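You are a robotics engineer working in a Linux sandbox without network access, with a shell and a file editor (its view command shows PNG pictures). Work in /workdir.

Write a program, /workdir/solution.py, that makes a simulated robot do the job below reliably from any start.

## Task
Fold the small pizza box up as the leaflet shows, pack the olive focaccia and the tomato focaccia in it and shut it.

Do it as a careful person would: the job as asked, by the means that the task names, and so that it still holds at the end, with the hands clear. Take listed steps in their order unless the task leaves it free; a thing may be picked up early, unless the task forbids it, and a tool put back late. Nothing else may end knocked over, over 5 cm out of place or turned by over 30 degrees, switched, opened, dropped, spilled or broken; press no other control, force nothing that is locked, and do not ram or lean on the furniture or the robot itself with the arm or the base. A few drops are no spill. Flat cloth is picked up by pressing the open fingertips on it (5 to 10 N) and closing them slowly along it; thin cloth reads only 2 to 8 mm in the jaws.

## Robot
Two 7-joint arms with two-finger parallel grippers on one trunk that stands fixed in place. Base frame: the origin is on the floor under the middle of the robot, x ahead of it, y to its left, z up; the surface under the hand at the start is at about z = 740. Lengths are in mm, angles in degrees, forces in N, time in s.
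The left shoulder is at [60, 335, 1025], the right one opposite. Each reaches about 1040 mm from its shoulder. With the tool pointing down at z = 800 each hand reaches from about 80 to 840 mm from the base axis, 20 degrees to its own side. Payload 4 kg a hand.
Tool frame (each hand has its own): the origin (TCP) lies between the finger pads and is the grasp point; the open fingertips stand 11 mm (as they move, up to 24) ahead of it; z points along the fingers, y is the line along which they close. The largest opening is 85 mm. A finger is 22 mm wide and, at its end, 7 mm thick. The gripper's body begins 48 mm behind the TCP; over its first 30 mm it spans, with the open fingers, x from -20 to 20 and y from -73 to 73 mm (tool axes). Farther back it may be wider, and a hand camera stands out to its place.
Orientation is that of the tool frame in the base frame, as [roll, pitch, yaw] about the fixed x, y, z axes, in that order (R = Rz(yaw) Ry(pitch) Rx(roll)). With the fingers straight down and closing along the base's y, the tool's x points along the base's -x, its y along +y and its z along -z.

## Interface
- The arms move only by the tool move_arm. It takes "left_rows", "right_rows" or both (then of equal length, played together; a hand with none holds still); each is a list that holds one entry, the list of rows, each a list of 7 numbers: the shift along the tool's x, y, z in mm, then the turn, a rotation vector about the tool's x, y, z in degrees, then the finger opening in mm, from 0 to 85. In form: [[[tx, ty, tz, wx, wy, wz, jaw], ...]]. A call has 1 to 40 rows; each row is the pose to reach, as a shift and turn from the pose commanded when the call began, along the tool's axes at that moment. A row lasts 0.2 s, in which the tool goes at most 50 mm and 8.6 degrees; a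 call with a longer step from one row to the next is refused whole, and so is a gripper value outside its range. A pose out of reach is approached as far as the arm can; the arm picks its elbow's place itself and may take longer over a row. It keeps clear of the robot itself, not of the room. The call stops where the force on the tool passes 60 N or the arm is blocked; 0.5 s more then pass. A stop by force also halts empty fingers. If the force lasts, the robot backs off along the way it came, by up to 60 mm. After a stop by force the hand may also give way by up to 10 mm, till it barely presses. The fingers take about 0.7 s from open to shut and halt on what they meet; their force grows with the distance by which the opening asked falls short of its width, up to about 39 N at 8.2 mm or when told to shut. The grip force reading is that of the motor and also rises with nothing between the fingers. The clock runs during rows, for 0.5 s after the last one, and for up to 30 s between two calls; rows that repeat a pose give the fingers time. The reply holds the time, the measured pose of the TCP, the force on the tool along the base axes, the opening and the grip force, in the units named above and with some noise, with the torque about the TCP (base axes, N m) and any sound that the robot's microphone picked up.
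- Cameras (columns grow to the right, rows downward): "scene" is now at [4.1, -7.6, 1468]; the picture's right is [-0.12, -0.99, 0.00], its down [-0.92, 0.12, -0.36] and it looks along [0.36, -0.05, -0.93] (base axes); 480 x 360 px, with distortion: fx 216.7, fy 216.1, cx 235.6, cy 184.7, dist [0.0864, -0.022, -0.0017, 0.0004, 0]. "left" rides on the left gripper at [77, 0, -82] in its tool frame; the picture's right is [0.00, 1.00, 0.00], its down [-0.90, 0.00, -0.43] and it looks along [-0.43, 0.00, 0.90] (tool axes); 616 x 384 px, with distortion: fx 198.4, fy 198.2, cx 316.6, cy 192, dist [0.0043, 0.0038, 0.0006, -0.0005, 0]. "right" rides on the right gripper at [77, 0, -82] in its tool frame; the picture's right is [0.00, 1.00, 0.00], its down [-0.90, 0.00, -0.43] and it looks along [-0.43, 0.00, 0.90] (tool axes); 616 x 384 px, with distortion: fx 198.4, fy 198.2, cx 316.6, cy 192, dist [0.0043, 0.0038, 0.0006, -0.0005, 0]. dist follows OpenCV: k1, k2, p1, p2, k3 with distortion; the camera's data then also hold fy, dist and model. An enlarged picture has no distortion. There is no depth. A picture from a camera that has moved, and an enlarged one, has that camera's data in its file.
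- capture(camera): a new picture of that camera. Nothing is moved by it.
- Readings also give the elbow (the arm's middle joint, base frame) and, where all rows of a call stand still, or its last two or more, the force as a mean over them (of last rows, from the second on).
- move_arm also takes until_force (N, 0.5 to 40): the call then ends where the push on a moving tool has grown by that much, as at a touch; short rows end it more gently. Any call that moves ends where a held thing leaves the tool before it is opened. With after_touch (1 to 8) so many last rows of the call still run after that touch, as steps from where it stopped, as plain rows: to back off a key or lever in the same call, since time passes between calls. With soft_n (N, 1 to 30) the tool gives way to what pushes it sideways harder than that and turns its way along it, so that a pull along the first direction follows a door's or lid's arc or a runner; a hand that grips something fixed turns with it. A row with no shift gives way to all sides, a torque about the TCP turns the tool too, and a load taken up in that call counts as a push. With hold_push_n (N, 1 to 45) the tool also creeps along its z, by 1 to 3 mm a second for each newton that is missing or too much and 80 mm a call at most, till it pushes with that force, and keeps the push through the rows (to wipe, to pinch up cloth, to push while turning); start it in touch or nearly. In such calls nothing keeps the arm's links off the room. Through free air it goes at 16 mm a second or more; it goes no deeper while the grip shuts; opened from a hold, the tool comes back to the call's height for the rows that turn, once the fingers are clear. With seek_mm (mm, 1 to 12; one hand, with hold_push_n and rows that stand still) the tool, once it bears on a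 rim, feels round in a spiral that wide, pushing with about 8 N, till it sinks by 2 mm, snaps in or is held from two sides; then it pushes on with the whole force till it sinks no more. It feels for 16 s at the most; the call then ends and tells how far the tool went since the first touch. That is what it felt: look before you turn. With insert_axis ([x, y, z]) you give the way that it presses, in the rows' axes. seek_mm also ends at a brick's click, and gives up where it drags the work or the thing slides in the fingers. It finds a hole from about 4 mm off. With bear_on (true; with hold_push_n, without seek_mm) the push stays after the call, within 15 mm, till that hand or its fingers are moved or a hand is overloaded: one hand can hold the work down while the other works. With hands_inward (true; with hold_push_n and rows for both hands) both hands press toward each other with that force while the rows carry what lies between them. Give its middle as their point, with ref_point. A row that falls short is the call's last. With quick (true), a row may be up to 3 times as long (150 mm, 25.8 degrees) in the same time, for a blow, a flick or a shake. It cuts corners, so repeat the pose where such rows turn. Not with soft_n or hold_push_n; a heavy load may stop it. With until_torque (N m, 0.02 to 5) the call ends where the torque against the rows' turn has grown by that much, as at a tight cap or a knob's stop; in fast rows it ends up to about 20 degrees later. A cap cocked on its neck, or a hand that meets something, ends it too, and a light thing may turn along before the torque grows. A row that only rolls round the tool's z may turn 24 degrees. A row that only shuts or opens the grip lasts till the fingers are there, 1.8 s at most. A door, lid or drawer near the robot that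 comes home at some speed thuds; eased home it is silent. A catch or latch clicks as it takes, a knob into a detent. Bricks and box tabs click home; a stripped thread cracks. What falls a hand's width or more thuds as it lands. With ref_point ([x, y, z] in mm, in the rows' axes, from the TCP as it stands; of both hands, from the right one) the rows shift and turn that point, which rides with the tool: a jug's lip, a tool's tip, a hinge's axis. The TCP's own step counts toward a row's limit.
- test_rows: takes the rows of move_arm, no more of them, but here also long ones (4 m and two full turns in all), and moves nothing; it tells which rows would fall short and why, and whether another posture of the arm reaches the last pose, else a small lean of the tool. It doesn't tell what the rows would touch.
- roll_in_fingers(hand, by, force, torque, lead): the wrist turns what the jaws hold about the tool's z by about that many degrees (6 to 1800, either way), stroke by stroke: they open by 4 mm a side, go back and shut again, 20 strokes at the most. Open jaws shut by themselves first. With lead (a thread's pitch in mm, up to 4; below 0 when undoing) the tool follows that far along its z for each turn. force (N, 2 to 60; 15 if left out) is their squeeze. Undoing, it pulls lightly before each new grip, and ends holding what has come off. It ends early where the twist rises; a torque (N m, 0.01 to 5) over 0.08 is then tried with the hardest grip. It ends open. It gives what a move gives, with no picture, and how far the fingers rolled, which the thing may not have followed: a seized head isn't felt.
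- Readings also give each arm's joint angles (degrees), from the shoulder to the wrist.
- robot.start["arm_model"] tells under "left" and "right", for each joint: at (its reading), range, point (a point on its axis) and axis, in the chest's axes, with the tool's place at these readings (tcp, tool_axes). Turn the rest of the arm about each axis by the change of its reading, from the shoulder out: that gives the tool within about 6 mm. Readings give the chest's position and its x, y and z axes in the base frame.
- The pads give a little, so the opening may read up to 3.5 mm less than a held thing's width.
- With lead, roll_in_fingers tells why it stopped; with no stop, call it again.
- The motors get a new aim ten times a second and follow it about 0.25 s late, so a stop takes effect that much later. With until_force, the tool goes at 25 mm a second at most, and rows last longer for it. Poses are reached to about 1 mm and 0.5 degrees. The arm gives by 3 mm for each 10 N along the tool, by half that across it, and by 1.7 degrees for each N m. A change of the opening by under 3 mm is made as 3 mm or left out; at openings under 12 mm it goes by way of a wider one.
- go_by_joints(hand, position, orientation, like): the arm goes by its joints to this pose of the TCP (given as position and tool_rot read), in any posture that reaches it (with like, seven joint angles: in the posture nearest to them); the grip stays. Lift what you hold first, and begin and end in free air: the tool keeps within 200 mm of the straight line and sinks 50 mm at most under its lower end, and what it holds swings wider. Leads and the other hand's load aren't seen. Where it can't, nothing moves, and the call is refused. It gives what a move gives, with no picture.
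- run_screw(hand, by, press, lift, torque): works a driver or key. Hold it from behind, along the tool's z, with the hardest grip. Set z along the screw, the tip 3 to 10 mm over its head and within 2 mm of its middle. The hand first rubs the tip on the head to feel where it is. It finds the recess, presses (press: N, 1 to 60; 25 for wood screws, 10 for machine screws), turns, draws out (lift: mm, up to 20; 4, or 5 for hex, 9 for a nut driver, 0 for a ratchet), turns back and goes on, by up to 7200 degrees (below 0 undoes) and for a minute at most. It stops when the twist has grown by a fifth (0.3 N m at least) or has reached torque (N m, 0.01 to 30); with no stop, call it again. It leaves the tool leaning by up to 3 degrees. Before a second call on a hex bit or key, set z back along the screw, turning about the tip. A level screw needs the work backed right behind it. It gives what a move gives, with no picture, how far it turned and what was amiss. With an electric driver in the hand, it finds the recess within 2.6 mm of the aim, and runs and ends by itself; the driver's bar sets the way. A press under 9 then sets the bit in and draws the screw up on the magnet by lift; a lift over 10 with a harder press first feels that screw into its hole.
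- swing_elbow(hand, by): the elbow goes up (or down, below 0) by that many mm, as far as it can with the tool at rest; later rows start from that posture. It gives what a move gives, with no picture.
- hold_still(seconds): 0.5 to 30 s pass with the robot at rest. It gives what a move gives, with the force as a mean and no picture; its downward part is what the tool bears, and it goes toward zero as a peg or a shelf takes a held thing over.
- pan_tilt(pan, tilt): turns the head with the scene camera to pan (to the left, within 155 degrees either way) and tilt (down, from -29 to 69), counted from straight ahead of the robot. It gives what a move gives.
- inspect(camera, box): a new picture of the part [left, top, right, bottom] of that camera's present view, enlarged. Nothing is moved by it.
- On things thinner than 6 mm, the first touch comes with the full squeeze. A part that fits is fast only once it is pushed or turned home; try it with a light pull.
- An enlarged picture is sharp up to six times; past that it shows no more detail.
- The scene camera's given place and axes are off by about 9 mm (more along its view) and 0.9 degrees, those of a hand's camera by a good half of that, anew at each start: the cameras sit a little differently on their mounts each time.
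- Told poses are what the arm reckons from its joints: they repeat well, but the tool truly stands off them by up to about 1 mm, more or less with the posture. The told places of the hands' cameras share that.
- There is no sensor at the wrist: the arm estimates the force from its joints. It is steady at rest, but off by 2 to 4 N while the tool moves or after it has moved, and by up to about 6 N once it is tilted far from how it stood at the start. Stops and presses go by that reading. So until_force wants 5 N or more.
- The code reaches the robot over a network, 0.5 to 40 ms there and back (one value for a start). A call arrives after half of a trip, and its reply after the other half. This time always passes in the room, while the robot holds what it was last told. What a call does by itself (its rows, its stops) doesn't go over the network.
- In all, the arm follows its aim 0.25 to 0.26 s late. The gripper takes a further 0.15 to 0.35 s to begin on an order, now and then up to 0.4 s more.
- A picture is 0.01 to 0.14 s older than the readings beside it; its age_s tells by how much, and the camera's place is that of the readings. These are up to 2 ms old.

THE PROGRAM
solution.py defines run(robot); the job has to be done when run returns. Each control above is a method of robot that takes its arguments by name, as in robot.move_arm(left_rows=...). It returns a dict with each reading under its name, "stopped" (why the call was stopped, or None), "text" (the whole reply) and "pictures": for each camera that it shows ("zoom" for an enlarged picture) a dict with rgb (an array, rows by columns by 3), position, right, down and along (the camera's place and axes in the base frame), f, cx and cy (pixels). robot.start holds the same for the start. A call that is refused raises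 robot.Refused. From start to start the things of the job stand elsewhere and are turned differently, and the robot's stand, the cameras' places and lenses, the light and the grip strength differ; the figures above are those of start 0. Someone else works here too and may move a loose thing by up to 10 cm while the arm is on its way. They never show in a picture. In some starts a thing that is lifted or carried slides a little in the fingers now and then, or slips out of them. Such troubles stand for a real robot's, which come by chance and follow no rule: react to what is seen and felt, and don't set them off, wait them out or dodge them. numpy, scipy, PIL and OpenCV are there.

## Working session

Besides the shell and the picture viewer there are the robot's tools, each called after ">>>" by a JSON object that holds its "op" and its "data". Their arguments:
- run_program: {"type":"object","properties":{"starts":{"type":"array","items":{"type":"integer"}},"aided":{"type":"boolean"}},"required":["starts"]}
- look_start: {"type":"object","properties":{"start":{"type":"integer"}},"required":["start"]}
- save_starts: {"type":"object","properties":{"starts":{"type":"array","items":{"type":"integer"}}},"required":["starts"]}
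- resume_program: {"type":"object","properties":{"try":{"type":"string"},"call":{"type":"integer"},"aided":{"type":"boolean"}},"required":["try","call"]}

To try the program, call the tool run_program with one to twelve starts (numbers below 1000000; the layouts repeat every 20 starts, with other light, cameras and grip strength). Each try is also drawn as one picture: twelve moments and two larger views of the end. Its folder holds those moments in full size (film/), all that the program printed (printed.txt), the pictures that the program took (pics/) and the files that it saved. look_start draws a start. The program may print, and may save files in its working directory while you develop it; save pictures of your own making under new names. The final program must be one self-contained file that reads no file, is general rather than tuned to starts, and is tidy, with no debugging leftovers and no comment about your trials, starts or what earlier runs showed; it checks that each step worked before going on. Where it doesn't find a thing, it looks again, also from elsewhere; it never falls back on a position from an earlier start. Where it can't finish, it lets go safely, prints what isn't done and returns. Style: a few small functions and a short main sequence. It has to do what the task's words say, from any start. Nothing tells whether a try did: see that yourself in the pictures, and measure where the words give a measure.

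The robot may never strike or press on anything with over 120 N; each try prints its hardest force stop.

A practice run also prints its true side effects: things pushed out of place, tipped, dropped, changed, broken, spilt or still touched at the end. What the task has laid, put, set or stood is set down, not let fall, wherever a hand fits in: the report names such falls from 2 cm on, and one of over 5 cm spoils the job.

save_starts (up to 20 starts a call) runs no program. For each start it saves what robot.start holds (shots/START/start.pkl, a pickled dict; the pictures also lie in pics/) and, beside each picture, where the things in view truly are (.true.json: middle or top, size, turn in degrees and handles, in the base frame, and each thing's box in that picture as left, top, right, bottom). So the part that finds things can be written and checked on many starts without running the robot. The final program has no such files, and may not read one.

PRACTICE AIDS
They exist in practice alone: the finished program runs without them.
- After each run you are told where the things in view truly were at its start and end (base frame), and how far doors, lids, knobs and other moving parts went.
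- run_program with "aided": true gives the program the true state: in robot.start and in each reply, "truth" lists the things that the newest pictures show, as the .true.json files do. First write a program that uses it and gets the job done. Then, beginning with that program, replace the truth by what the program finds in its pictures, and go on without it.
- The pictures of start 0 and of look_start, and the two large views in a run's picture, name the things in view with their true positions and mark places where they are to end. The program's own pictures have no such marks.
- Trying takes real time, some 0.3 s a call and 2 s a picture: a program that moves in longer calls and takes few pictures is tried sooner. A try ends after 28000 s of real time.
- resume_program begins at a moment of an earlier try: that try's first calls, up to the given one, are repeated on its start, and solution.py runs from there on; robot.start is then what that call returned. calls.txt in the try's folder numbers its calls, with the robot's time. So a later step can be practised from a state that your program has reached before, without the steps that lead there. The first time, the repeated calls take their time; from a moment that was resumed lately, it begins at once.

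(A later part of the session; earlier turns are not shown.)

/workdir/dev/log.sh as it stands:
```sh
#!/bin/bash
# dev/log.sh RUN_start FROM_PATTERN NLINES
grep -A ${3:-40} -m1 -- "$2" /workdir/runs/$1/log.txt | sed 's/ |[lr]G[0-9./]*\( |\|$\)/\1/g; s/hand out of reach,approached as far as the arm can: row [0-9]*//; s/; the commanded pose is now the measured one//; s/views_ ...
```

>>> {"op": "run_program", "data": {"starts": [3,15,9,16,13,7,0], "aided": true}}

```text
start 3: the program ran to its end; ended at 637 s after 327 calls; force stops 0; side effects: none; picture: runs/045_start3/film.png
truly, at the start (base frame, mm): small pizza box middle [376.0, 197.0, 741.0], turned -10.0 degrees; olive focaccia middle [340.0, -131.0, 758.0], turned 66.0 degrees; small pizza box inside top [377.0, 199.0, 743.0], turned -10.0 degrees; tomato focaccia middle [371.0, -53.0, 758.0], turned 70.0 degrees; small pizza box right lid wing middle [513.0, 388.0, 741.0], turned to 0.0 degrees (shut 90.0, open 0.0); small pizza box right back ear middle [506.0, 283.0, 741.0], turned to 0.0 degrees (shut 90.0, open 0.0); small pizza box lid middle [411.0, 402.0, 741.0], turned to 0.0 degrees (shut 90.0, open 0.0); small pizza box back wall middle [394.0, 302.0, 741.0], turned to -0.0 degrees (shut 90.0, open 0.0); small pizza box lid flap middle [427.0, 497.0, 741.0], turned to 0.0 degrees (shut 90.0, open 0.0); small pizza box right side middle [489.0, 179.0, 741.0], turned to 0.0 degrees (shut 90.0, open 0.0); focaccia board middle [356.0, -92.0, 744.0], turned 68.0 degrees; small pizza box left lid wing middle [309.0, 422.0, 741.0], turned to 0.0 degrees (shut 90.0, open 0.0); pizza box leaflet middle [740.0, 555.0, 873.0], turned -97.0 degrees; small pizza box left back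 ear middle [282.0, 320.0, 741.0], turned to 0.0 degrees (shut 90.0, open 0.0); small pizza box right front ear middle [471.0, 73.0, 741.0], turned to -0.0 degrees (shut 90.0, open 0.0); small pizza box inner wall middle [350.0, 38.0, 741.0], turned to -0.0 degrees (shut 90.0, open 0.0)
truly, at the end (base frame, mm): small pizza box middle [391.0, 147.0, 741.0], turned -89.0 degrees; small pizza box inside top [393.0, 147.0, 743.0], turned -89.0 degrees; small pizza box right lid wing middle [398.0, 65.0, 768.0], turned to 99.0 degrees (shut 90.0, open 0.0); small pizza box right side middle [394.0, 57.0, 766.0], turned to 89.7 degrees (shut 90.0, open 0.0); small pizza box left lid wing middle [394.0, 228.0, 768.0], turned to 100.0 degrees (shut 90.0, open 0.0); small pizza box left side middle [389.0, 236.0, 766.0], turned to 89.7 degrees (shut 90.0, open 0.0); small pizza box lid middle [398.0, 147.0, 787.0], turned to 94.8 degrees (shut 90.0, open 0.0); small pizza box back wall middle [474.0, 149.0, 766.0], turned to 87.7 degrees (shut 90.0, open 0.0); focaccia board middle [356.0, -92.0, 744.0], turned 68.0 degrees; small pizza box wall top middle [313.0, 145.0, 791.0], turned to 90.4 degrees (shut 90.0, open 0.0); small pizza box lid flap middle [321.0, 145.0, 764.0], turned to 84.8 degrees (shut 90.0, open 0.0); small pizza box inner wall middle [317.0, 145.0, 766.0], turned to 88.9 degrees (shut 90.0, open 0.0); small pizza box front wall middle [309.0, 144.0, 766.0], turned to 89.4 degrees (shut 90.0, open 0.0); pizza box leaflet middle [740.0, 555.0, 873.0], turned -97.0 degrees; small yellow t-shirt middle [648.0, -361.0, 772.0], its own corners (two of the hem, then the upper outer ends) [[569.0, -365.0, 741.0], [641.0, -357.0, 741.0], [697.0, -459.0, 741.0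], [593.0, -284.0, 741.0]], the middle of its top edge [732.0, -384.0, 745.0], 21% lying open
truly, parts that move: small pizza box right lid wing turns from 90 (shut) to 0 (open) degrees: 0 at the start, 0 to 172 on the way, 99 at the end; small pizza box right back ear turns from 90 (shut) to 0 (open) degrees: 0 at the start, -27 to 171.1 on the way, 90.3 at the end; small pizza box lid turns from 90 (shut) to 0 (open) degrees: 0 at the start, -0.1 to 94.8 on the way, 94.8 at the end; small pizza box back wall turns from 90 (shut) to 0 (open) degrees: -0 at the start, -0.1 to 90.7 on the way, 87.7 at the end; small pizza box lid flap turns from 90 (shut) to 0 (open) degrees: 0 at the start, 0 to 111.1 on the way, 84.8 at the end; small pizza box right side turns from 90 (shut) to 0 (open) degrees: 0 at the start, 0 to 145.4 on the way, 89.7 at the end; small pizza box left lid wing turns from 90 (shut) to 0 (open) degrees: 0 at the start, 0 to 172 on the way, 100 at the end; small pizza box left back ear turns from 90 (shut) to 0 (open) degrees: 0 at the start, -29.3 to 171.8 on the way, 90.1 at the end

start 15: the program ran to its end; ended at 306 s after 148 calls; force stops 0; side effects: none; picture: runs/045_start15/film.png
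truly, at the start (base frame, mm): small pizza box middle [499.0, 70.0, 741.0], turned -122.0 degrees; olive focaccia middle [399.0, -223.0, 758.0], turned -20.0 degrees; small pizza box inside top [500.0, 69.0, 743.0], turned -122.0 degrees; tomato focaccia middle [478.0, -249.0, 758.0], turned -16.0 degrees; small pizza box left side middle [560.0, 166.0, 741.0], turned to 0.0 degrees (shut 90.0, open 0.0); small pizza box back wall middle [588.0, 13.0, 741.0], turned to -0.0 degrees (shut 90.0, open 0.0); small pizza box left back ear middle [649.0, 109.0, 741.0], turned to 0.0 degrees (shut 90.0, open 0.0); small pizza box front wall middle [409.0, 127.0, 741.0], turned to -0.0 degrees (shut 90.0, open 0.0); small pizza box left front ear middle [469.0, 223.0, 741.0], turned to -0.0 degrees (shut 90.0, open 0.0); small pizza box wall top middle [386.0, 142.0, 741.0], turned to -0.0 degrees (shut 90.0, open 0.0); small pizza box right side middle [438.0, -26.0, 741.0], turned to 0.0 degrees (shut 90.0, open 0.0); small pizza box inner wall middle [362.0, 157.0, 741.0], turned to 0.0 degrees (shut 90.0, open 0.0); small pizza box right back ear middle [527.0, -82.0, 741.0], turned to 0.0 degrees (shut 90.0, open 0.0); small pizza box right front ear middle [347.0, 32.0, 741.0], turned to -0.0 degrees (shut 90.0, open 0.0); small pizza box lid middle [674.0, -41.0, 741.0], turned to 0.0 degrees (shut 90.0, open 0.0); small pizza box left lid wing middle [732.0, 44.0, 741.0], turned to 0.0 degrees (shut 90.0, open 0.0)
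truly, at the end (base frame, mm): small pizza box middle [517.0, 32.0, 742.0], turned -95.0 degrees; olive focaccia middle [399.0, -223.0, 758.0], turned -20.0 degrees; small pizza box inside top [519.0, 32.0, 743.0], turned -95.0 degrees; tomato focaccia middle [478.0, -249.0, 758.0], turned -16.0 degrees; small pizza box right back ear middle [597.0, -44.0, 772.0], turned to 73.8 degrees (shut 90.0, open 0.0); small pizza box left back ear middle [609.0, 94.0, 772.0], turned to 72.8 degrees (shut 90.0, open 0.0); small pizza box left side middle [525.0, 127.0, 765.0], turned to 75.4 degrees (shut 90.0, open 0.0); small pizza box right side middle [509.0, -63.0, 765.0], turned to 75.9 degrees (shut 90.0, open 0.0); small pizza box left front ear middle [437.0, 107.0, 772.0], turned to 73.2 degrees (shut 90.0, open 0.0); small pizza box right front ear middle [425.0, -28.0, 772.0], turned to 72.0 degrees (shut 90.0, open 0.0); small pizza box right lid wing middle [718.0, -89.0, 742.0], turned to 0.0 degrees (shut 90.0, open 0.0); small pizza box back wall middle [623.0, 23.0, 742.0], turned to 0.0 degrees (shut 90.0, open 0.0); small pizza box left lid wing middle [736.0, 117.0, 742.0], turned to 0.0 degrees (shut 90.0, open 0.0); focaccia board middle [439.0, -236.0, 744.0], turned -18.0 degrees; small pizza box lid middle [724.0, 14.0, 742.0], turned to -0.0 degrees (shut 90.0, open 0.0); small pizza box front wall middle [411.0, 41.0, 742.0], turned to 0.6 degrees (shut 90.0, open 0.0)
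truly, parts that move: small pizza box left side turns from 90 (shut) to 0 (open) degrees: 0 at the start, 0 to 145.4 on the way, 75.4 at the end; small pizza box back wall turns from 90 (shut) to 0 (open) degrees: -0 at the start, -0 to 0.2 on the way, 0 at the end; small pizza box left back ear turns from 90 (shut) to 0 (open) degrees: 0 at the start, -27 to 145.8 on the way, 72.8 at the end; small pizza box front wall turns from 90 (shut) to 0 (open) degrees: -0 at the start, -0 to 12.2 on the way, 0.6 at the end; small pizza box left front ear turns from 90 (shut) to 0 (open) degrees: -0 at the start, -27 to 146.6 on the way, 73.2 at the end; small pizza box wall top turns from 90 (shut) to 0 (open) degrees: -0 at the start, -0.3 to 16.3 on the way, 4.8 at the end; small pizza box right side turns from 90 (shut) to 0 (open) degrees: 0 at the start, 0 to 146.7 on the way, 75.9 at the end; small pizza box inner wall turns from 90 (shut) to 0 (open) degrees: 0 at the start, 0 to 68.4 on the way, 38.1 at the end
Not done: inner wall would not fold

start 9: the program ran to its end; ended at 306 s after 152 calls; force stops 0; side effects: none; picture: runs/045_start9/film.png
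truly, at the start (base frame, mm): small pizza box middle [505.0, 229.0, 741.0], turned -94.0 degrees; olive focaccia middle [586.0, -69.0, 758.0], turned 74.0 degrees; small pizza box inside top [507.0, 229.0, 743.0], turned -94.0 degrees; tomato focaccia middle [606.0, 13.0, 758.0], turned 78.0 degrees; small pizza box left side middle [514.0, 343.0, 741.0], turned to 0.0 degrees (shut 90.0, open 0.0); small pizza box left front ear middle [407.0, 350.0, 741.0], turned to -0.0 degrees (shut 90.0, open 0.0); small pizza box left back ear middle [619.0, 335.0, 741.0], turned to 0.0 degrees (shut 90.0, open 0.0); small pizza box front wall middle [399.0, 237.0, 741.0], turned to -0.0 degrees (shut 90.0, open 0.0); focaccia board middle [596.0, -28.0, 744.0], turned 76.0 degrees; small pizza box back wall middle [611.0, 222.0, 741.0], turned to -0.0 degrees (shut 90.0, open 0.0); small pizza box wall top middle [372.0, 239.0, 741.0], turned to -0.0 degrees (shut 90.0, open 0.0); small pizza box inner wall middle [344.0, 241.0, 741.0], turned to -0.0 degrees (shut 90.0, open 0.0); small pizza box left lid wing middle [723.0, 317.0, 741.0], turned to 0.0 degrees (shut 90.0, open 0.0); pizza box leaflet middle [751.0, 602.0, 873.0], turned -85.0 degrees; small pizza box right side middle [497.0, 116.0, 741.0], turned to 0.0 degrees (shut 90.0, open 0.0); small pizza box lid middle [712.0, 214.0, 741.0], turned to 0.0 degrees (shut 90.0, open 0.0)
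truly, at the end (base frame, mm): small pizza box middle [503.0, 238.0, 742.0], turned -102.0 degrees; olive focaccia middle [586.0, -69.0, 758.0], turned 74.0 degrees; small pizza box inside top [505.0, 237.0, 743.0], turned -102.0 degrees; tomato focaccia middle [606.0, 13.0, 758.0], turned 78.0 degrees; small pizza box right back ear middle [572.0, 152.0, 772.0], turned to 74.7 degrees (shut 90.0, open 0.0); small pizza box left back ear middle [603.0, 288.0, 772.0], turned to 71.8 degrees (shut 90.0, open 0.0); small pizza box left side middle [523.0, 331.0, 765.0], turned to 75.0 degrees (shut 90.0, open 0.0); small pizza box right side middle [484.0, 145.0, 765.0], turned to 76.2 degrees (shut 90.0, open 0.0); small pizza box left front ear middle [432.0, 323.0, 772.0], turned to 72.2 degrees (shut 90.0, open 0.0); focaccia board middle [596.0, -28.0, 744.0], turned 76.0 degrees; small pizza box right lid wing middle [688.0, 93.0, 742.0], turned to 0.0 degrees (shut 90.0, open 0.0); small pizza box back wall middle [607.0, 215.0, 742.0], turned to 0.0 degrees (shut 90.0, open 0.0); small pizza box right front ear middle [404.0, 189.0, 772.0], turned to 72.8 degrees (shut 90.0, open 0.0); small pizza box left lid wing middle [731.0, 295.0, 742.0], turned to 0.0 degrees (shut 90.0, open 0.0); small pizza box lid middle [706.0, 194.0, 742.0], turned to -0.0 degrees (shut 90.0, open 0.0); pizza box leaflet middle [751.0, 602.0, 873.0], turned -85.0 degrees
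truly, parts that move: small pizza box left side turns from 90 (shut) to 0 (open) degrees: 0 at the start, 0 to 148.1 on the way, 75 at the end; small pizza box left front ear turns from 90 (shut) to 0 (open) degrees: -0 at the start, -31.3 to 144.1 on the way, 72.2 at the end; small pizza box left back ear turns from 90 (shut) to 0 (open) degrees: 0 at the start, -31.3 to 143.8 on the way, 71.8 at the end; small pizza box front wall turns from 90 (shut) to 0 (open) degrees: -0 at the start, -0.1 to 14.6 on the way, 0.5 at the end; small pizza box back wall turns from 90 (shut) to 0 (open) degrees: -0 at the start, -0 to 0.1 on the way, 0 at the end; small pizza box wall top turns from 90 (shut) to 0 (open) degrees: -0 at the start, -0.4 to 17.2 on the way, 5.4 at the end; small pizza box inner wall turns from 90 (shut) to 0 (open) degrees: -0 at the start, -0 to 69.1 on the way, 38.3 at the end; small pizza box left lid wing turns from 90 (shut) to 0 (open) degrees: 0 at the start, 0 to 0 on the way, 0 at the end
curl_front: stopped in row 6 (right hand): the arm was blocked; the commanded pose is now the measured one
Not done: inner wall would not fold

start 16: the program ran to its end; ended at 362 s after 185 calls; force stops 0; side effects: none; picture: runs/045_start16/film.png
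truly, at the start (base frame, mm): small pizza box middle [493.0, 309.0, 741.0], turned -87.0 degrees; olive focaccia middle [479.0, -7.0, 758.0], turned 106.0 degrees; small pizza box inside top [495.0, 310.0, 743.0], turned -87.0 degrees; tomato focaccia middle [453.0, 73.0, 758.0], turned 110.0 degrees; focaccia board middle [466.0, 33.0, 744.0], turned 108.0 degrees; small pizza box left side middle [488.0, 423.0, 741.0], turned to 0.0 degrees (shut 90.0, open 0.0); pizza box leaflet middle [706.0, 660.0, 873.0], turned -89.0 degrees; small pizza box left back ear middle [594.0, 428.0, 741.0], turned to 0.0 degrees (shut 90.0, open 0.0); small pizza box left front ear middle [381.0, 418.0, 741.0], turned to -0.0 degrees (shut 90.0, open 0.0); small pizza box right front ear middle [391.0, 191.0, 741.0], turned to -0.0 degrees (shut 90.0, open 0.0); small pizza box left lid wing middle [699.0, 422.0, 741.0], turned to 0.0 degrees (shut 90.0, open 0.0); small pizza box back wall middle [600.0, 314.0, 741.0], turned to -0.0 degrees (shut 90.0, open 0.0); small pizza box right side middle [499.0, 196.0, 741.0], turned to 0.0 degrees (shut 90.0, open 0.0); small pizza box front wall middle [387.0, 305.0, 741.0], turned to -0.0 degrees (shut 90.0, open 0.0); small pizza box wall top middle [359.0, 303.0, 741.0], turned to -0.0 degrees (shut 90.0, open 0.0); small pizza box inner wall middle [332.0, 302.0, 741.0], turned to 0.0 degrees (shut 90.0, open 0.0)
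truly, at the end (base frame, mm): small pizza box middle [504.0, 288.0, 742.0], turned -100.0 degrees; olive focaccia middle [479.0, -7.0, 758.0], turned 106.0 degrees; small pizza box inside top [506.0, 288.0, 743.0], turned -100.0 degrees; tomato focaccia middle [453.0, 73.0, 758.0], turned 110.0 degrees; small pizza box inner wall middle [405.0, 306.0, 807.0], turned to 10.8 degrees (shut 90.0, open 0.0); small pizza box wall top middle [394.0, 308.0, 783.0], turned to 55.1 degrees (shut 90.0, open 0.0); small pizza box left back ear middle [602.0, 344.0, 773.0], turned to 72.4 degrees (shut 90.0, open 0.0); small pizza box left side middle [521.0, 384.0, 765.0], turned to 71.8 degrees (shut 90.0, open 0.0); small pizza box left front ear middle [431.0, 372.0, 774.0], turned to 72.9 degrees (shut 90.0, open 0.0); small pizza box front wall middle [408.0, 305.0, 760.0], turned to 50.2 degrees (shut 90.0, open 0.0); small pizza box right back ear middle [576.0, 205.0, 772.0], turned to 74.7 degrees (shut 90.0, open 0.0); small pizza box right side middle [488.0, 194.0, 765.0], turned to 74.8 degrees (shut 90.0, open 0.0); small pizza box back wall middle [609.0, 270.0, 741.0], turned to -0.0 degrees (shut 90.0, open 0.0); small pizza box right front ear middle [408.0, 236.0, 773.0], turned to 75.1 degrees (shut 90.0, open 0.0); small pizza box lid middle [708.0, 253.0, 741.0], turned to 0.0 degrees (shut 90.0, open 0.0); small pizza box left lid wing middle [729.0, 354.0, 742.0], turned to 0.2 degrees (shut 90.0, open 0.0)
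truly, parts that move: small pizza box left side turns from 90 (shut) to 0 (open) degrees: 0 at the start, 0 to 146.7 on the way, 71.8 at the end; small pizza box left back ear turns from 90 (shut) to 0 (open) degrees: 0 at the start, -27.5 to 146.6 on the way, 72.4 at the end; small pizza box left front ear turns from 90 (shut) to 0 (open) degrees: -0 at the start, -27.5 to 144.5 on the way, 72.9 at the end; small pizza box right front ear turns from 90 (shut) to 0 (open) degrees: -0 at the start, -39.4 to 142.8 on the way, 75.1 at the end; small pizza box left lid wing turns from 90 (shut) to 0 (open) degrees: 0 at the start, 0 to 0.2 on the way, 0.2 at the end; small pizza box back wall turns from 90 (shut) to 0 (open) degrees: -0 at the start, -0 to 1 on the way, -0 at the end; small pizza box right side turns from 90 (shut) to 0 (open) degrees: 0 at the start, 0 to 149 on the way, 74.8 at the end; small pizza box front wall turns from 90 (shut) to 0 (open) degrees: -0 at the start, -0 to 98 on the way, 50.2 at the end
fold_front: right hand out of reach, approached as far as the arm can: row 5 (row 5: the arm would meet the other arm; short by 8.0 mm and 0.0 degrees)
fold_front: right hand out of reach, approached as far as the arm can: row 3 (row 3: the arm would meet the other arm; short by 5.0 mm and 0.0 degrees)
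Not done: right hand out of reach, approached as far as the arm can: row 1 (row 1: the arm would meet the other arm; short by 22.0 mm and 0.0 degrees)

start 13: the program ran to its end; ended at 400 s after 211 calls; force stops 0; side effects: none; picture: runs/045_start13/film.png
truly, at the start (base frame, mm): small pizza box middle [436.0, 177.0, 741.0], turned 20.0 degrees; olive focaccia middle [405.0, -146.0, 758.0], turned -69.0 degrees; small pizza box inside top [435.0, 178.0, 743.0], turned 20.0 degrees; tomato focaccia middle [438.0, -223.0, 758.0], turned -65.0 degrees; focaccia board middle [421.0, -184.0, 744.0], turned -67.0 degrees; small pizza box right side middle [543.0, 215.0, 741.0], turned to 0.0 degrees (shut 90.0, open 0.0); small pizza box right back ear middle [507.0, 315.0, 741.0], turned to 0.0 degrees (shut 90.0, open 0.0); small pizza box back wall middle [400.0, 277.0, 741.0], turned to -0.0 degrees (shut 90.0, open 0.0); small pizza box right front ear middle [579.0, 114.0, 741.0], turned to -0.0 degrees (shut 90.0, open 0.0); small pizza box front wall middle [472.0, 77.0, 741.0], turned to -0.0 degrees (shut 90.0, open 0.0); small pizza box wall top middle [481.0, 50.0, 741.0], turned to -0.0 degrees (shut 90.0, open 0.0); small pizza box left side middle [329.0, 138.0, 741.0], turned to 0.0 degrees (shut 90.0, open 0.0); small pizza box inner wall middle [491.0, 25.0, 741.0], turned to -0.0 degrees (shut 90.0, open 0.0); small pizza box right lid wing middle [462.0, 410.0, 741.0], turned to 0.0 degrees (shut 90.0, open 0.0); small pizza box lid middle [365.0, 371.0, 741.0], turned to -0.0 degrees (shut 90.0, open 0.0); small pizza box left back ear middle [293.0, 237.0, 741.0], turned to 0.0 degrees (shut 90.0, open 0.0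)
truly, at the end (base frame, mm): small pizza box middle [480.0, 87.0, 741.0], turned -94.0 degrees; olive focaccia middle [405.0, -146.0, 758.0], turned -69.0 degrees; small pizza box inside top [482.0, 87.0, 743.0], turned -94.0 degrees; tomato focaccia middle [438.0, -223.0, 758.0], turned -65.0 degrees; small pizza box right back ear middle [561.0, 13.0, 770.0], turned to 72.7 degrees (shut 90.0, open 0.0); small pizza box left back ear middle [572.0, 149.0, 771.0], turned to 71.5 degrees (shut 90.0, open 0.0); small pizza box left side middle [487.0, 181.0, 766.0], turned to 78.5 degrees (shut 90.0, open 0.0); small pizza box right side middle [473.0, -6.0, 766.0], turned to 79.5 degrees (shut 90.0, open 0.0); small pizza box left front ear middle [401.0, 160.0, 771.0], turned to 76.8 degrees (shut 90.0, open 0.0); small pizza box inner wall middle [385.0, 95.0, 800.0], turned to 40.9 degrees (shut 90.0, open 0.0); small pizza box right lid wing middle [682.0, -32.0, 742.0], turned to 0.1 degrees (shut 90.0, open 0.0); small pizza box right front ear middle [391.0, 29.0, 771.0], turned to 77.7 degrees (shut 90.0, open 0.0); small pizza box back wall middle [586.0, 79.0, 742.0], turned to 0.0 degrees (shut 90.0, open 0.0); small pizza box left lid wing middle [698.0, 174.0, 742.0], turned to 0.1 degrees (shut 90.0, open 0.0); focaccia board middle [421.0, -184.0, 744.0], turned -67.0 degrees; small pizza box wall top middle [366.0, 96.0, 781.0], turned to 50.7 degrees (shut 90.0, open 0.0)
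truly, parts that move: small pizza box right side turns from 90 (shut) to 0 (open) degrees: 0 at the start, 0 to 148.3 on the way, 79.5 at the end; small pizza box right back ear turns from 90 (shut) to 0 (open) degrees: 0 at the start, -32.6 to 143.8 on the way, 72.7 at the end; small pizza box back wall turns from 90 (shut) to 0 (open) degrees: -0 at the start, -0 to 0.1 on the way, 0 at the end; small pizza box right front ear turns from 90 (shut) to 0 (open) degrees: -0 at the start, -32.7 to 145.3 on the way, 77.7 at the end; small pizza box front wall turns from 90 (shut) to 0 (open) degrees: -0 at the start, -0 to 88.1 on the way, 47.6 at the end; small pizza box wall top turns from 90 (shut) to 0 (open) degrees: -0 at the start, -0 to 102.8 on the way, 50.7 at the end; small pizza box left side turns from 90 (shut) to 0 (open) degrees: 0 at the start, 0 to 147.7 on the way, 78.5 at the end; small pizza box inner wall turns from 90 (shut) to 0 (open) degrees: -0 at the start, -0 to 76.5 on the way, 40.9 at the end
fold_front: right hand out of reach, approached as far as the arm can: row 1 (row 1: the arm would meet the other arm; short by 5.0 mm and 6.0 degrees)
fold_front: right hand out of reach, approached as far as the arm can: row 1 (row 1: the arm would meet the other arm; short by 5.0 mm and 6.0 degrees)
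fold_front: right hand out of reach, approached as far as the arm can: row 2 (row 2: the arm would meet the other arm; short by 7.0 mm and 8.0 degrees)
fold_front: right hand out of reach, approached as far as the arm can: row 2 (row 2: the arm would meet the other arm; short by 5.0 mm and 6.0 degrees)
Not done: front wall and left side and right side would not fold

start 7: the program ran to its end; ended at 609 s after 312 calls; force stops 0; side effects: none; picture: runs/045_start7/film.png
truly, at the start (base frame, mm): small pizza box middle [410.0, 212.0, 741.0], turned -69.0 degrees; olive focaccia middle [512.0, -3.0, 758.0], turned -92.0 degrees; small pizza box inside top [411.0, 212.0, 743.0], turned -69.0 degrees; tomato focaccia middle [512.0, -87.0, 758.0], turned -88.0 degrees; small pizza box back wall middle [509.0, 250.0, 741.0], turned to -0.0 degrees (shut 90.0, open 0.0); small pizza box left back ear middle [468.0, 356.0, 741.0], turned to 0.0 degrees (shut 90.0, open 0.0); small pizza box left side middle [369.0, 318.0, 741.0], turned to 0.0 degrees (shut 90.0, open 0.0); focaccia board middle [512.0, -45.0, 744.0], turned -90.0 degrees; small pizza box lid middle [603.0, 286.0, 741.0], turned to 0.0 degrees (shut 90.0, open 0.0); small pizza box left lid wing middle [569.0, 383.0, 741.0], turned to 0.0 degrees (shut 90.0, open 0.0); small pizza box right back ear middle [549.0, 144.0, 741.0], turned to 0.0 degrees (shut 90.0, open 0.0); small pizza box right side middle [450.0, 106.0, 741.0], turned to 0.0 degrees (shut 90.0, open 0.0); small pizza box front wall middle [310.0, 174.0, 741.0], turned to -0.0 degrees (shut 90.0, open 0.0); small pizza box right lid wing middle [643.0, 190.0, 741.0], turned to 0.0 degrees (shut 90.0,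 open 0.0); small pizza box left front ear middle [269.0, 279.0, 741.0], turned to -0.0 degrees (shut 90.0, open 0.0); small pizza box wall top middle [284.0, 164.0, 741.0], turned to -0.0 degrees (shut 90.0, open 0.0)
truly, at the end (base frame, mm): small pizza box middle [385.0, 204.0, 741.0], turned -89.0 degrees; small pizza box inside top [387.0, 204.0, 743.0], turned -89.0 degrees; small pizza box right lid wing middle [391.0, 122.0, 768.0], turned to 99.0 degrees (shut 90.0, open 0.0); small pizza box left lid wing middle [388.0, 285.0, 768.0], turned to 99.2 degrees (shut 90.0, open 0.0); small pizza box right side middle [387.0, 115.0, 766.0], turned to 89.6 degrees (shut 90.0, open 0.0); small pizza box left side middle [384.0, 293.0, 766.0], turned to 89.6 degrees (shut 90.0, open 0.0); small pizza box lid middle [392.0, 204.0, 787.0], turned to 94.6 degrees (shut 90.0, open 0.0); small pizza box back wall middle [468.0, 205.0, 766.0], turned to 87.9 degrees (shut 90.0, open 0.0); focaccia board middle [512.0, -45.0, 744.0], turned -90.0 degrees; small pizza box wall top middle [307.0, 203.0, 790.0], turned to 90.9 degrees (shut 90.0, open 0.0); small pizza box lid flap middle [315.0, 203.0, 764.0], turned to 85.0 degrees (shut 90.0, open 0.0); small pizza box inner wall middle [310.0, 203.0, 766.0], turned to 88.4 degrees (shut 90.0, open 0.0); small pizza box front wall middle [303.0, 203.0, 766.0], turned to 89.4 degrees (shut 90.0, open 0.0); pizza box leaflet middle [791.0, 584.0, 873.0], turned -103.0 degrees
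truly, parts that move: small pizza box back wall turns from 90 (shut) to 0 (open) degrees: -0 at the start, -0.2 to 90.7 on the way, 87.9 at the end; small pizza box left back ear turns from 90 (shut) to 0 (open) degrees: 0 at the start, -28.3 to 170.3 on the way, 89.4 at the end; small pizza box left side turns from 90 (shut) to 0 (open) degrees: 0 at the start, 0 to 145.9 on the way, 89.6 at the end; small pizza box lid turns from 90 (shut) to 0 (open) degrees: 0 at the start, -0.2 to 94.6 on the way, 94.6 at the end; small pizza box left lid wing turns from 90 (shut) to 0 (open) degrees: 0 at the start, 0 to 172 on the way, 99.2 at the end; small pizza box right back ear turns from 90 (shut) to 0 (open) degrees: 0 at the start, -29.9 to 172 on the way, 89.4 at the end; small pizza box right side turns from 90 (shut) to 0 (open) degrees: 0 at the start, 0 to 146.7 on the way, 89.6 at the end; small pizza box front wall turns from 90 (shut) to 0 (open) degrees: -0 at the start, -0 to 90.5 on the way, 89.4 at the end

start 0: the program ran to its end; ended at 310 s after 154 calls; force stops 1, the hardest at 60 N; side effects: none; picture: runs/045_start0/film.png
truly, at the start (base frame, mm): small pizza box middle [488.0, 159.0, 741.0], turned -106.0 degrees; olive focaccia middle [357.0, -179.0, 758.0], turned 36.0 degrees; small pizza box inside top [490.0, 159.0, 743.0], turned -106.0 degrees; tomato focaccia middle [423.0, -127.0, 758.0], turned 40.0 degrees; focaccia board middle [390.0, -153.0, 744.0], turned 38.0 degrees; small pizza box front wall middle [386.0, 189.0, 741.0], turned to -0.0 degrees (shut 90.0, open 0.0); small pizza box wall top middle [359.0, 196.0, 741.0], turned to -0.0 degrees (shut 90.0, open 0.0); small pizza box inner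 wall middle [333.0, 204.0, 741.0], turned to 0.0 degrees (shut 90.0, open 0.0); small pizza box right front ear middle [354.0, 80.0, 741.0], turned to -0.0 degrees (shut 90.0, open 0.0); small pizza box left front ear middle [416.0, 298.0, 741.0], turned to -0.0 degrees (shut 90.0, open 0.0); small pizza box right side middle [457.0, 50.0, 741.0], turned to 0.0 degrees (shut 90.0, open 0.0); small pizza box left side middle [520.0, 269.0, 741.0], turned to 0.0 degrees (shut 90.0, open 0.0); small pizza box back wall middle [591.0, 130.0, 741.0], turned to -0.0 degrees (shut 90.0, open 0.0); small pizza box right back ear middle [559.0, 21.0, 741.0], turned to 0.0 degrees (shut 90.0, open 0.0); small pizza box left back ear middle [621.0, 239.0, 741.0], turned to 0.0 degrees (shut 90.0, open 0.0); small yellow t-shirt middle [648.0, -411.0, 772.0], its own corners (two of the hem, then the upper outer ends) [[569.0, -415.0, 741.0], [641.0, -407.0, 741.0], [697.0, -509.0, 741.0], [593.0, -334.0, 741.0]], the middle of its top edge [732.0, -434.0, 745.0], 21% lying open
truly, at the end (base frame, mm): small pizza box middle [418.0, 132.0, 742.0], turned -85.0 degrees; olive focaccia middle [357.0, -179.0, 758.0], turned 36.0 degrees; small pizza box inside top [420.0, 132.0, 743.0], turned -85.0 degrees; tomato focaccia middle [423.0, -127.0, 758.0], turned 40.0 degrees; small pizza box left back ear middle [498.0, 210.0, 772.0], turned to 71.5 degrees (shut 90.0, open 0.0); small pizza box right back ear middle [512.0, 71.0, 772.0], turned to 71.6 degrees (shut 90.0, open 0.0); small pizza box right side middle [427.0, 37.0, 765.0], turned to 76.1 degrees (shut 90.0, open 0.0); small pizza box left side middle [410.0, 227.0, 765.0], turned to 74.6 degrees (shut 90.0,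 open 0.0); small pizza box right front ear middle [338.0, 56.0, 772.0], turned to 71.3 degrees (shut 90.0, open 0.0); small pizza box left lid wing middle [618.0, 254.0, 742.0], turned to 0.0 degrees (shut 90.0, open 0.0); small pizza box left front ear middle [325.0, 192.0, 773.0], turned to 72.3 degrees (shut 90.0, open 0.0); small pizza box back wall middle [524.0, 142.0, 742.0], turned to -0.0 degrees (shut 90.0, open 0.0); small pizza box right lid wing middle [638.0, 49.0, 742.0], turned to 0.0 degrees (shut 90.0, open 0.0); focaccia board middle [390.0, -153.0, 744.0], turned 38.0 degrees; small pizza box lid middle [625.0, 151.0, 741.0], turned to 0.0 degrees (shut 90.0, open 0.0); pizza box leaflet middle [637.0, 544.0, 873.0], turned -93.0 degrees
truly, parts that move: small pizza box front wall turns from 90 (shut) to 0 (open) degrees: -0 at the start, -0 to 11 on the way, 0.6 at the end; small pizza box wall top turns from 90 (shut) to 0 (open) degrees: -0 at the start, -0.1 to 19.8 on the way, 7.7 at the end; small pizza box inner wall turns from 90 (shut) to 0 (open) degrees: 0 at the start, 0 to 65.3 on the way, 36.2 at the end; small pizza box right front ear turns from 90 (shut) to 0 (open) degrees: -0 at the start, -35.5 to 143.4 on the way, 71.3 at the end; small pizza box left front ear turns from 90 (shut) to 0 (open) degrees: -0 at the start, -14.5 to 144.8 on the way, 72.3 at the end; small pizza box right side turns from 90 (shut) to 0 (open) degrees: 0 at the start, 0 to 147.7 on the way, 76.1 at the end; small pizza box left side turns from 90 (shut) to 0 (open) degrees: 0 at the start, 0 to 139.4 on the way, 74.6 at the end; small pizza box back wall turns from 90 (shut) to 0 (open) degrees: -0 at the start, -0 to 0.1 on the way, -0 at the end
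fold_side: stopped in row 9 (right hand): the force on the tool passed its limit at 60 N (the readings are from after the stop); the commanded pose is now the measured one
Not done: inner wall would not fold
```

```bash
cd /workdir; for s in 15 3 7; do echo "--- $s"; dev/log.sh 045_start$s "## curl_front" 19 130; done
```

```text
--- 15
78 ## curl_front ()
79 hold_down:623  E[45,33] |lF[-1,-1,4]
80 press:277 box=(528,21,741,-92) |lF[-2,2,17]
81 press:279  |lF[5,0,38]
82 curl_front:764  |lF[5,1,38] |rF[-1,-3,7]
83 curl_front:764  |lF[6,1,38] |rF[-16,0,7]
84 curl_front:764 IW=29 WT=15 |lF[6,1,38] |rF[-14,0,7]
85 curl_front:764 IW=10 WT=1 |lF[5,1,38]
86 curl_front:764 FW=5 IW=62 WT=14 |lF[5,1,38] |rF[-4,1,2]
87 curl_front:764 FW=4 IW=54 WT=11 |lF[5,1,38] |rF[-2,0,3]
88 curl_front:764 FW=5 IW=67 WT=15 |lF[6,1,37] |rF[-19,-1,4]
89 curl_front:764 IW=66 RFE=72 box=(534,21,741,-93) WT=16 |lF[13,0,34] |rF[-28,0,5]
90 curl_front:764 FW=9 |lF[13,0,33] |rF[-26,-1,4]
91 curl_front:764 FW=1 IW=35 box=(533,21,741,-92) WT=4 |lF[11,1,34]
92 look:604 FW=0 box=(521,24,742,-93) |lF[-2,3,3] TEXT stopped in row 3 (left hand): the held thing left the tool
93 look:604  E[69,56]
95 == look t=208 box=[522.5,25.2,-93.0] err=[-1.2,1.4,0.0] LFE=68/74 IW=40/35 share=0.97
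96 hold_down:623  E[44,32] |lF[-1,3,3]
97 press:277 box=(521,24,741,-93) |lF[-3,1,20]
98 press:279  |lF[5,1,32]
--- 3
127 ## curl_front ()
128 hold_down:623  E[4,39]
129 press:277 box=(445,186,741,-90) |lF[-2,2,22]
130 press:279  |lF[5,2,26]
131 curl_front:764  |lF[5,2,26] |rF[1,-2,6]
132 curl_front:764  |lF[5,2,27] |rF[-12,-2,8]
133 curl_front:764 IW=17 WT=26 |lF[5,2,27] |rF[-12,-1,5]
134 curl_front:764 IW=3 WT=8 |lF[5,2,27]
135 curl_front:764 FW=5 IW=16 WT=55 |lF[5,2,27] |rF[-6,1,1]
136 curl_front:764 FW=4 IW=11 WT=48 |lF[5,2,27] |rF[-2,0,3]
137 curl_front:764 FW=2 IW=12 WT=72 |lF[5,2,27] |rF[-11,0,2]
138 curl_front:764 IW=6 LFE=79 RFE=79 WT=126 |lF[5,2,27] |rF[-16,-2,4]
139 curl_front:764 FW=0 IW=8 LFE=87 RFE=87 WT=138 |lF[5,2,27] |rF[-6,0,3]
140 curl_front:764 IW=5 LFE=72 RFE=72 WT=70 |lF[5,2,27]
141 look:604 box=(442,186,742,-91) TEXT stopped in row 3 (left hand): the held thing left the tool
142 look:604  E[21,52] |lF[-1,0,3]
144 == look t=278 box=[442.3,185.2,-90.2] err=[0.8,0.4,0.8] LFE=68/72 LBE=76/72 RFE=68/72 RBE=78/74 IW=72/5 share=0.90
144 ## fold_front ()
145 hold_down:623  E[3,33]
146 press:277 box=(442,186,741,-91) |lF[-2,2,20]
--- 7
82 ## curl_front ()
83 hold_down:623  E[31,41] |lF[3,-1,1]
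84 press:277 box=(442,224,741,-88) |lF[-3,1,20]
85 press:279  |lF[8,2,39]
86 curl_front:764  |lF[8,2,39] |rF[-2,-2,9]
87 curl_front:764  |lF[8,2,39] |rF[-12,-3,7]
88 curl_front:764 IW=22 WT=20 |lF[8,2,39] |rF[-13,-2,5]
89 curl_front:764 IW=6 WT=5 |lF[8,2,39]
90 curl_front:764 FW=8 IW=24 WT=44 |lF[7,2,39] |rF[-4,1,1]
91 curl_front:764 FW=5 IW=20 WT=39 |lF[8,2,39] |rF[-1,1,3]
92 curl_front:764 FW=1 IW=19 WT=66 |lF[8,2,39] |rF[-11,-1,4]
93 curl_front:764 FW=0 IW=13 LFE=90 RFE=90 WT=141 |lF[8,2,39] |rF[-7,1,5]
94 curl_front:764 WT=140 |lF[8,2,39] |rF[-4,0,3]
95 curl_front:764 IW=10 LFE=73 RFE=74 WT=74 |lF[7,2,39]
96 look:604 box=(439,224,742,-89) TEXT stopped in row 3 (left hand): the held thing left the tool
97 look:604  E[66,53]
99 == look t=215 box=[440.4,224.0,-88.4] err=[0.0,1.4,0.6] IW=84/10 share=0.98
99 ## fold_front ()
100 hold_down:623  E[31,35]
101 press:277 box=(439,224,741,-89) |lF[-1,2,20]
```

```bash
cd /workdir; echo "--- 0"; dev/log.sh 045_start0 "== blank" 30 170; for s in 0 9; do echo "--- $s"; dev/log.sh 045_start$s "## curl_front" 16 130; done; grep -B3 -m1 "blocked" runs/045_start9/log.txt | cut -c1-200
```

```text
--- 0
11 == blank t=28 box=[489.4,158.8,-106.1] err=[-0.2,1.4,-0.1]  share=0.95
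survey edge=[220.0,0.0,0.0] leaflet=[537.0,346.0,-93.0] true=[[530.0,339.0,-93.0]]
13 drag_blank:665  E[65,51]
14 drag_blank:665  |lF[-2,3,13] |rF[-1,-2,11]
15 drag_blank:665 box=(443,140,742,-85) E[52,60]
wanted [436.0,136.0,-82.0]
16 look:604  E[77,64]
18 == look t=38 box=[444.4,140.5,-85.4] err=[-0.4,1.5,-0.4]  share=1.00
19 drag_blank:665  E[64,53]
20 drag_blank:665 box=(443,140,741,-85) |lF[-2,0,15] |rF[-1,-3,12]
21 drag_blank:665 box=(437,137,742,-83)
wanted [436.0,136.0,-82.0]
22 look:604  E[77,63]
24 == look t=46 box=[438.1,136.7,-82.8] err=[0.5,1.1,0.2]  share=1.00
24 ## fold_side (-1,)
25 hold_down:623  E[35,25]
27 press:277 box=(437,137,741,-83) |rF[-2,-1,17]
28 press:279  |rF[-3,-7,34]
29 crease:718  |lF[-2,0,9] |rF[-3,-7,33]
30 crease:719  E[27,22] |lF[-1,19,9] |rF[-3,-7,33]
31 crease:720 LS=46 |lF[0,17,9] |rF[-3,-7,34]
32 crease:721 LS=19 |rF[-3,-7,34]
33 crease:722 LBE=-4 LFE=-4 LS=137 E[39,23] |lF[-2,12,7] |rF[-3,-8,35]
34 crease:725 LBE=-14 LFE=-14 LS=139 box=(439,130,741,-83) |lF[0,1,3] |rF[-1,-3,6] |rG70.4/2 TEXT stops so far: 1,the hardest at 60 N / stopped in row 9 (right hand): the
PRINT fold_side: stopped in row 9 (right hand): the force on the tool passed its limit at 60 N (the readings are from after the stop)
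35 let_go:269 LS=78 box=(439,127,741,-83) |lF[0,2,-6] |rF[0,-3,4] |rG70.1/1 TEXT stops so far: 1,the hardest at 60 N
36 let_go:269 box=(439,127,742,-83) TEXT stops so far: 1,the hardest at 60 N
37 look:604  E[79,58] TEXT stops so far: 1,the hardest at 60 N
38 look:604  TEXT stops so far: 1,the hardest at 60 N
40 == look t=81 box=[440.2,126.9,-83.0] err=[0.2,1.2,0.0]  share=0.91
--- 0
84 ## curl_front ()
85 hold_down:623  E[42,40] TEXT stops so far: 1,the hardest at 60 N
86 press:277 box=(438,129,741,-83) |lF[0,2,22] |lG51.5/5 TEXT stops so far: 1,the hardest at 60 N
87 press:279  |lF[8,3,37] |lG52.8/11 TEXT stops so far: 1,the hardest at 60 N
88 curl_front:764  |lF[8,3,37] |rF[0,-2,6] |rG50.9/1 TEXT stops so far: 1,the hardest at 60 N
89 curl_front:764  |lF[8,3,36] |rF[-15,-3,6] |rG52.5/8 TEXT stops so far: 1,the hardest at 60 N
90 curl_front:764 IW=29 WT=16 |lF[8,3,37] |rF[-13,-3,6] |rG52.5/8 TEXT stops so far: 1,the hardest at 60 N
91 curl_front:764 IW=10 WT=2 |lF[8,3,37] |lG52.8/12 TEXT stops so far: 1,the hardest at 60 N
92 curl_front:764 FW=6 IW=59 box=(438,128,741,-83) WT=15 |lF[8,3,37] |rF[-3,0,2] |rG50.9/1 TEXT stops so far: 1,the hardest at 60 
93 curl_front:764 FW=4 IW=52 WT=11 |lF[8,3,37] |rG50.9/1 TEXT stops so far: 1,the hardest at 60 N
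94 curl_front:764 FW=5 IW=65 WT=16 |lF[8,3,37] |rF[-18,-5,3] |rG52.8/10 TEXT stops so far: 1,the hardest at 60 N
95 curl_front:764 FW=4 box=(443,130,741,-83) WT=18 |lF[12,3,33] |rF[-27,-6,4] |rG54.1/15 TEXT stops so far: 1,the hardest at 60 N
96 curl_front:764 FW=8 IW=61 |lF[12,3,32] |rF[-26,-5,4] |rG54.1/14 TEXT stops so far: 1,the hardest at 60 N
97 curl_front:764 FW=1 IW=33 box=(442,130,741,-83) WT=5 |lF[10,3,37] |lG53.1/12 TEXT stops so far: 1,the hardest at 60 N
98 look:604 FW=0 box=(434,129,742,-83) TEXT stops so far: 1,the hardest at 60 N / stopped in row 3 (left hand): the held thing lef
99 look:604  E[79,56] TEXT stops so far: 1,the hardest at 60 N
101 == look t=212 box=[434.8,129.5,-83.3] err=[-0.4,0.9,-0.3] LBE=76/72 RBE=76/72 share=0.92
--- 9
84 ## curl_front ()
85 hold_down:623  E[38,31]
86 press:277 box=(509,234,741,-101) |lF[-1,1,19]
87 press:279 box=(508,234,741,-101) |lF[7,0,37]
88 curl_front:764  |lF[7,0,37] |rF[-3,-1,6]
89 curl_front:764  |lF[7,0,36] |rF[-19,-1,5]
90 curl_front:764  |lF[6,0,37] |rF[-3,-1,1]
91 curl_front:764  |lF[6,0,37]
92 curl_front:764 IW=65 WT=11 |lF[7,0,37] |rF[-10,-2,13]
93 curl_front:764 IW=19 box=(510,235,741,-101) WT=0 |lF[9,-1,35] |rF[-30,2,12]
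94 curl_front:764 FW=1 IW=22 LFE=72 box=(523,234,741,-102) WT=1 |lF[-1,0,5] |rF[-3,-1,1] TEXT stops so far: 1 / stopped in row 6 (
PRINT curl_front: stopped in row 6 (right hand): the arm was blocked
95 let_go:269 box=(523,233,741,-102) |lF[-1,1,6] TEXT stops so far: 1
96 let_go:269 box=(523,233,742,-102) TEXT stops so far: 1
97 look:604  E[69,44] |rF[-1,-1,3] TEXT stops so far: 1
99 == look t=211 box=[523.9,233.0,-101.7] err=[-0.2,0.9,0.3] RBE=78/75 IW=32/22 share=0.91
100 hold_down:623  E[39,30] TEXT stops so far: 1
91 curl_front:764  |lF[6,0,37] |lG52.3/12
92 curl_front:764 IW=65 WT=11 |lF[7,0,37] |lG52.3/11 |rF[-10,-2,13] |rG51.6/5
93 curl_front:764 IW=19 box=(510,235,741,-101) WT=0 |lF[9,-1,35] |lG52.1/11 |rF[-30,2,12] |rG54.0/16
94 curl_front:764 FW=1 IW=22 LFE=72 box=(523,234,741,-102) WT=1 |lF[-1,0,5] |rF[-3,-1,1] TEXT stops so far: 1 / stopped in row 6 (right hand): the arm was blocked; the commanded pose is now the measur
```

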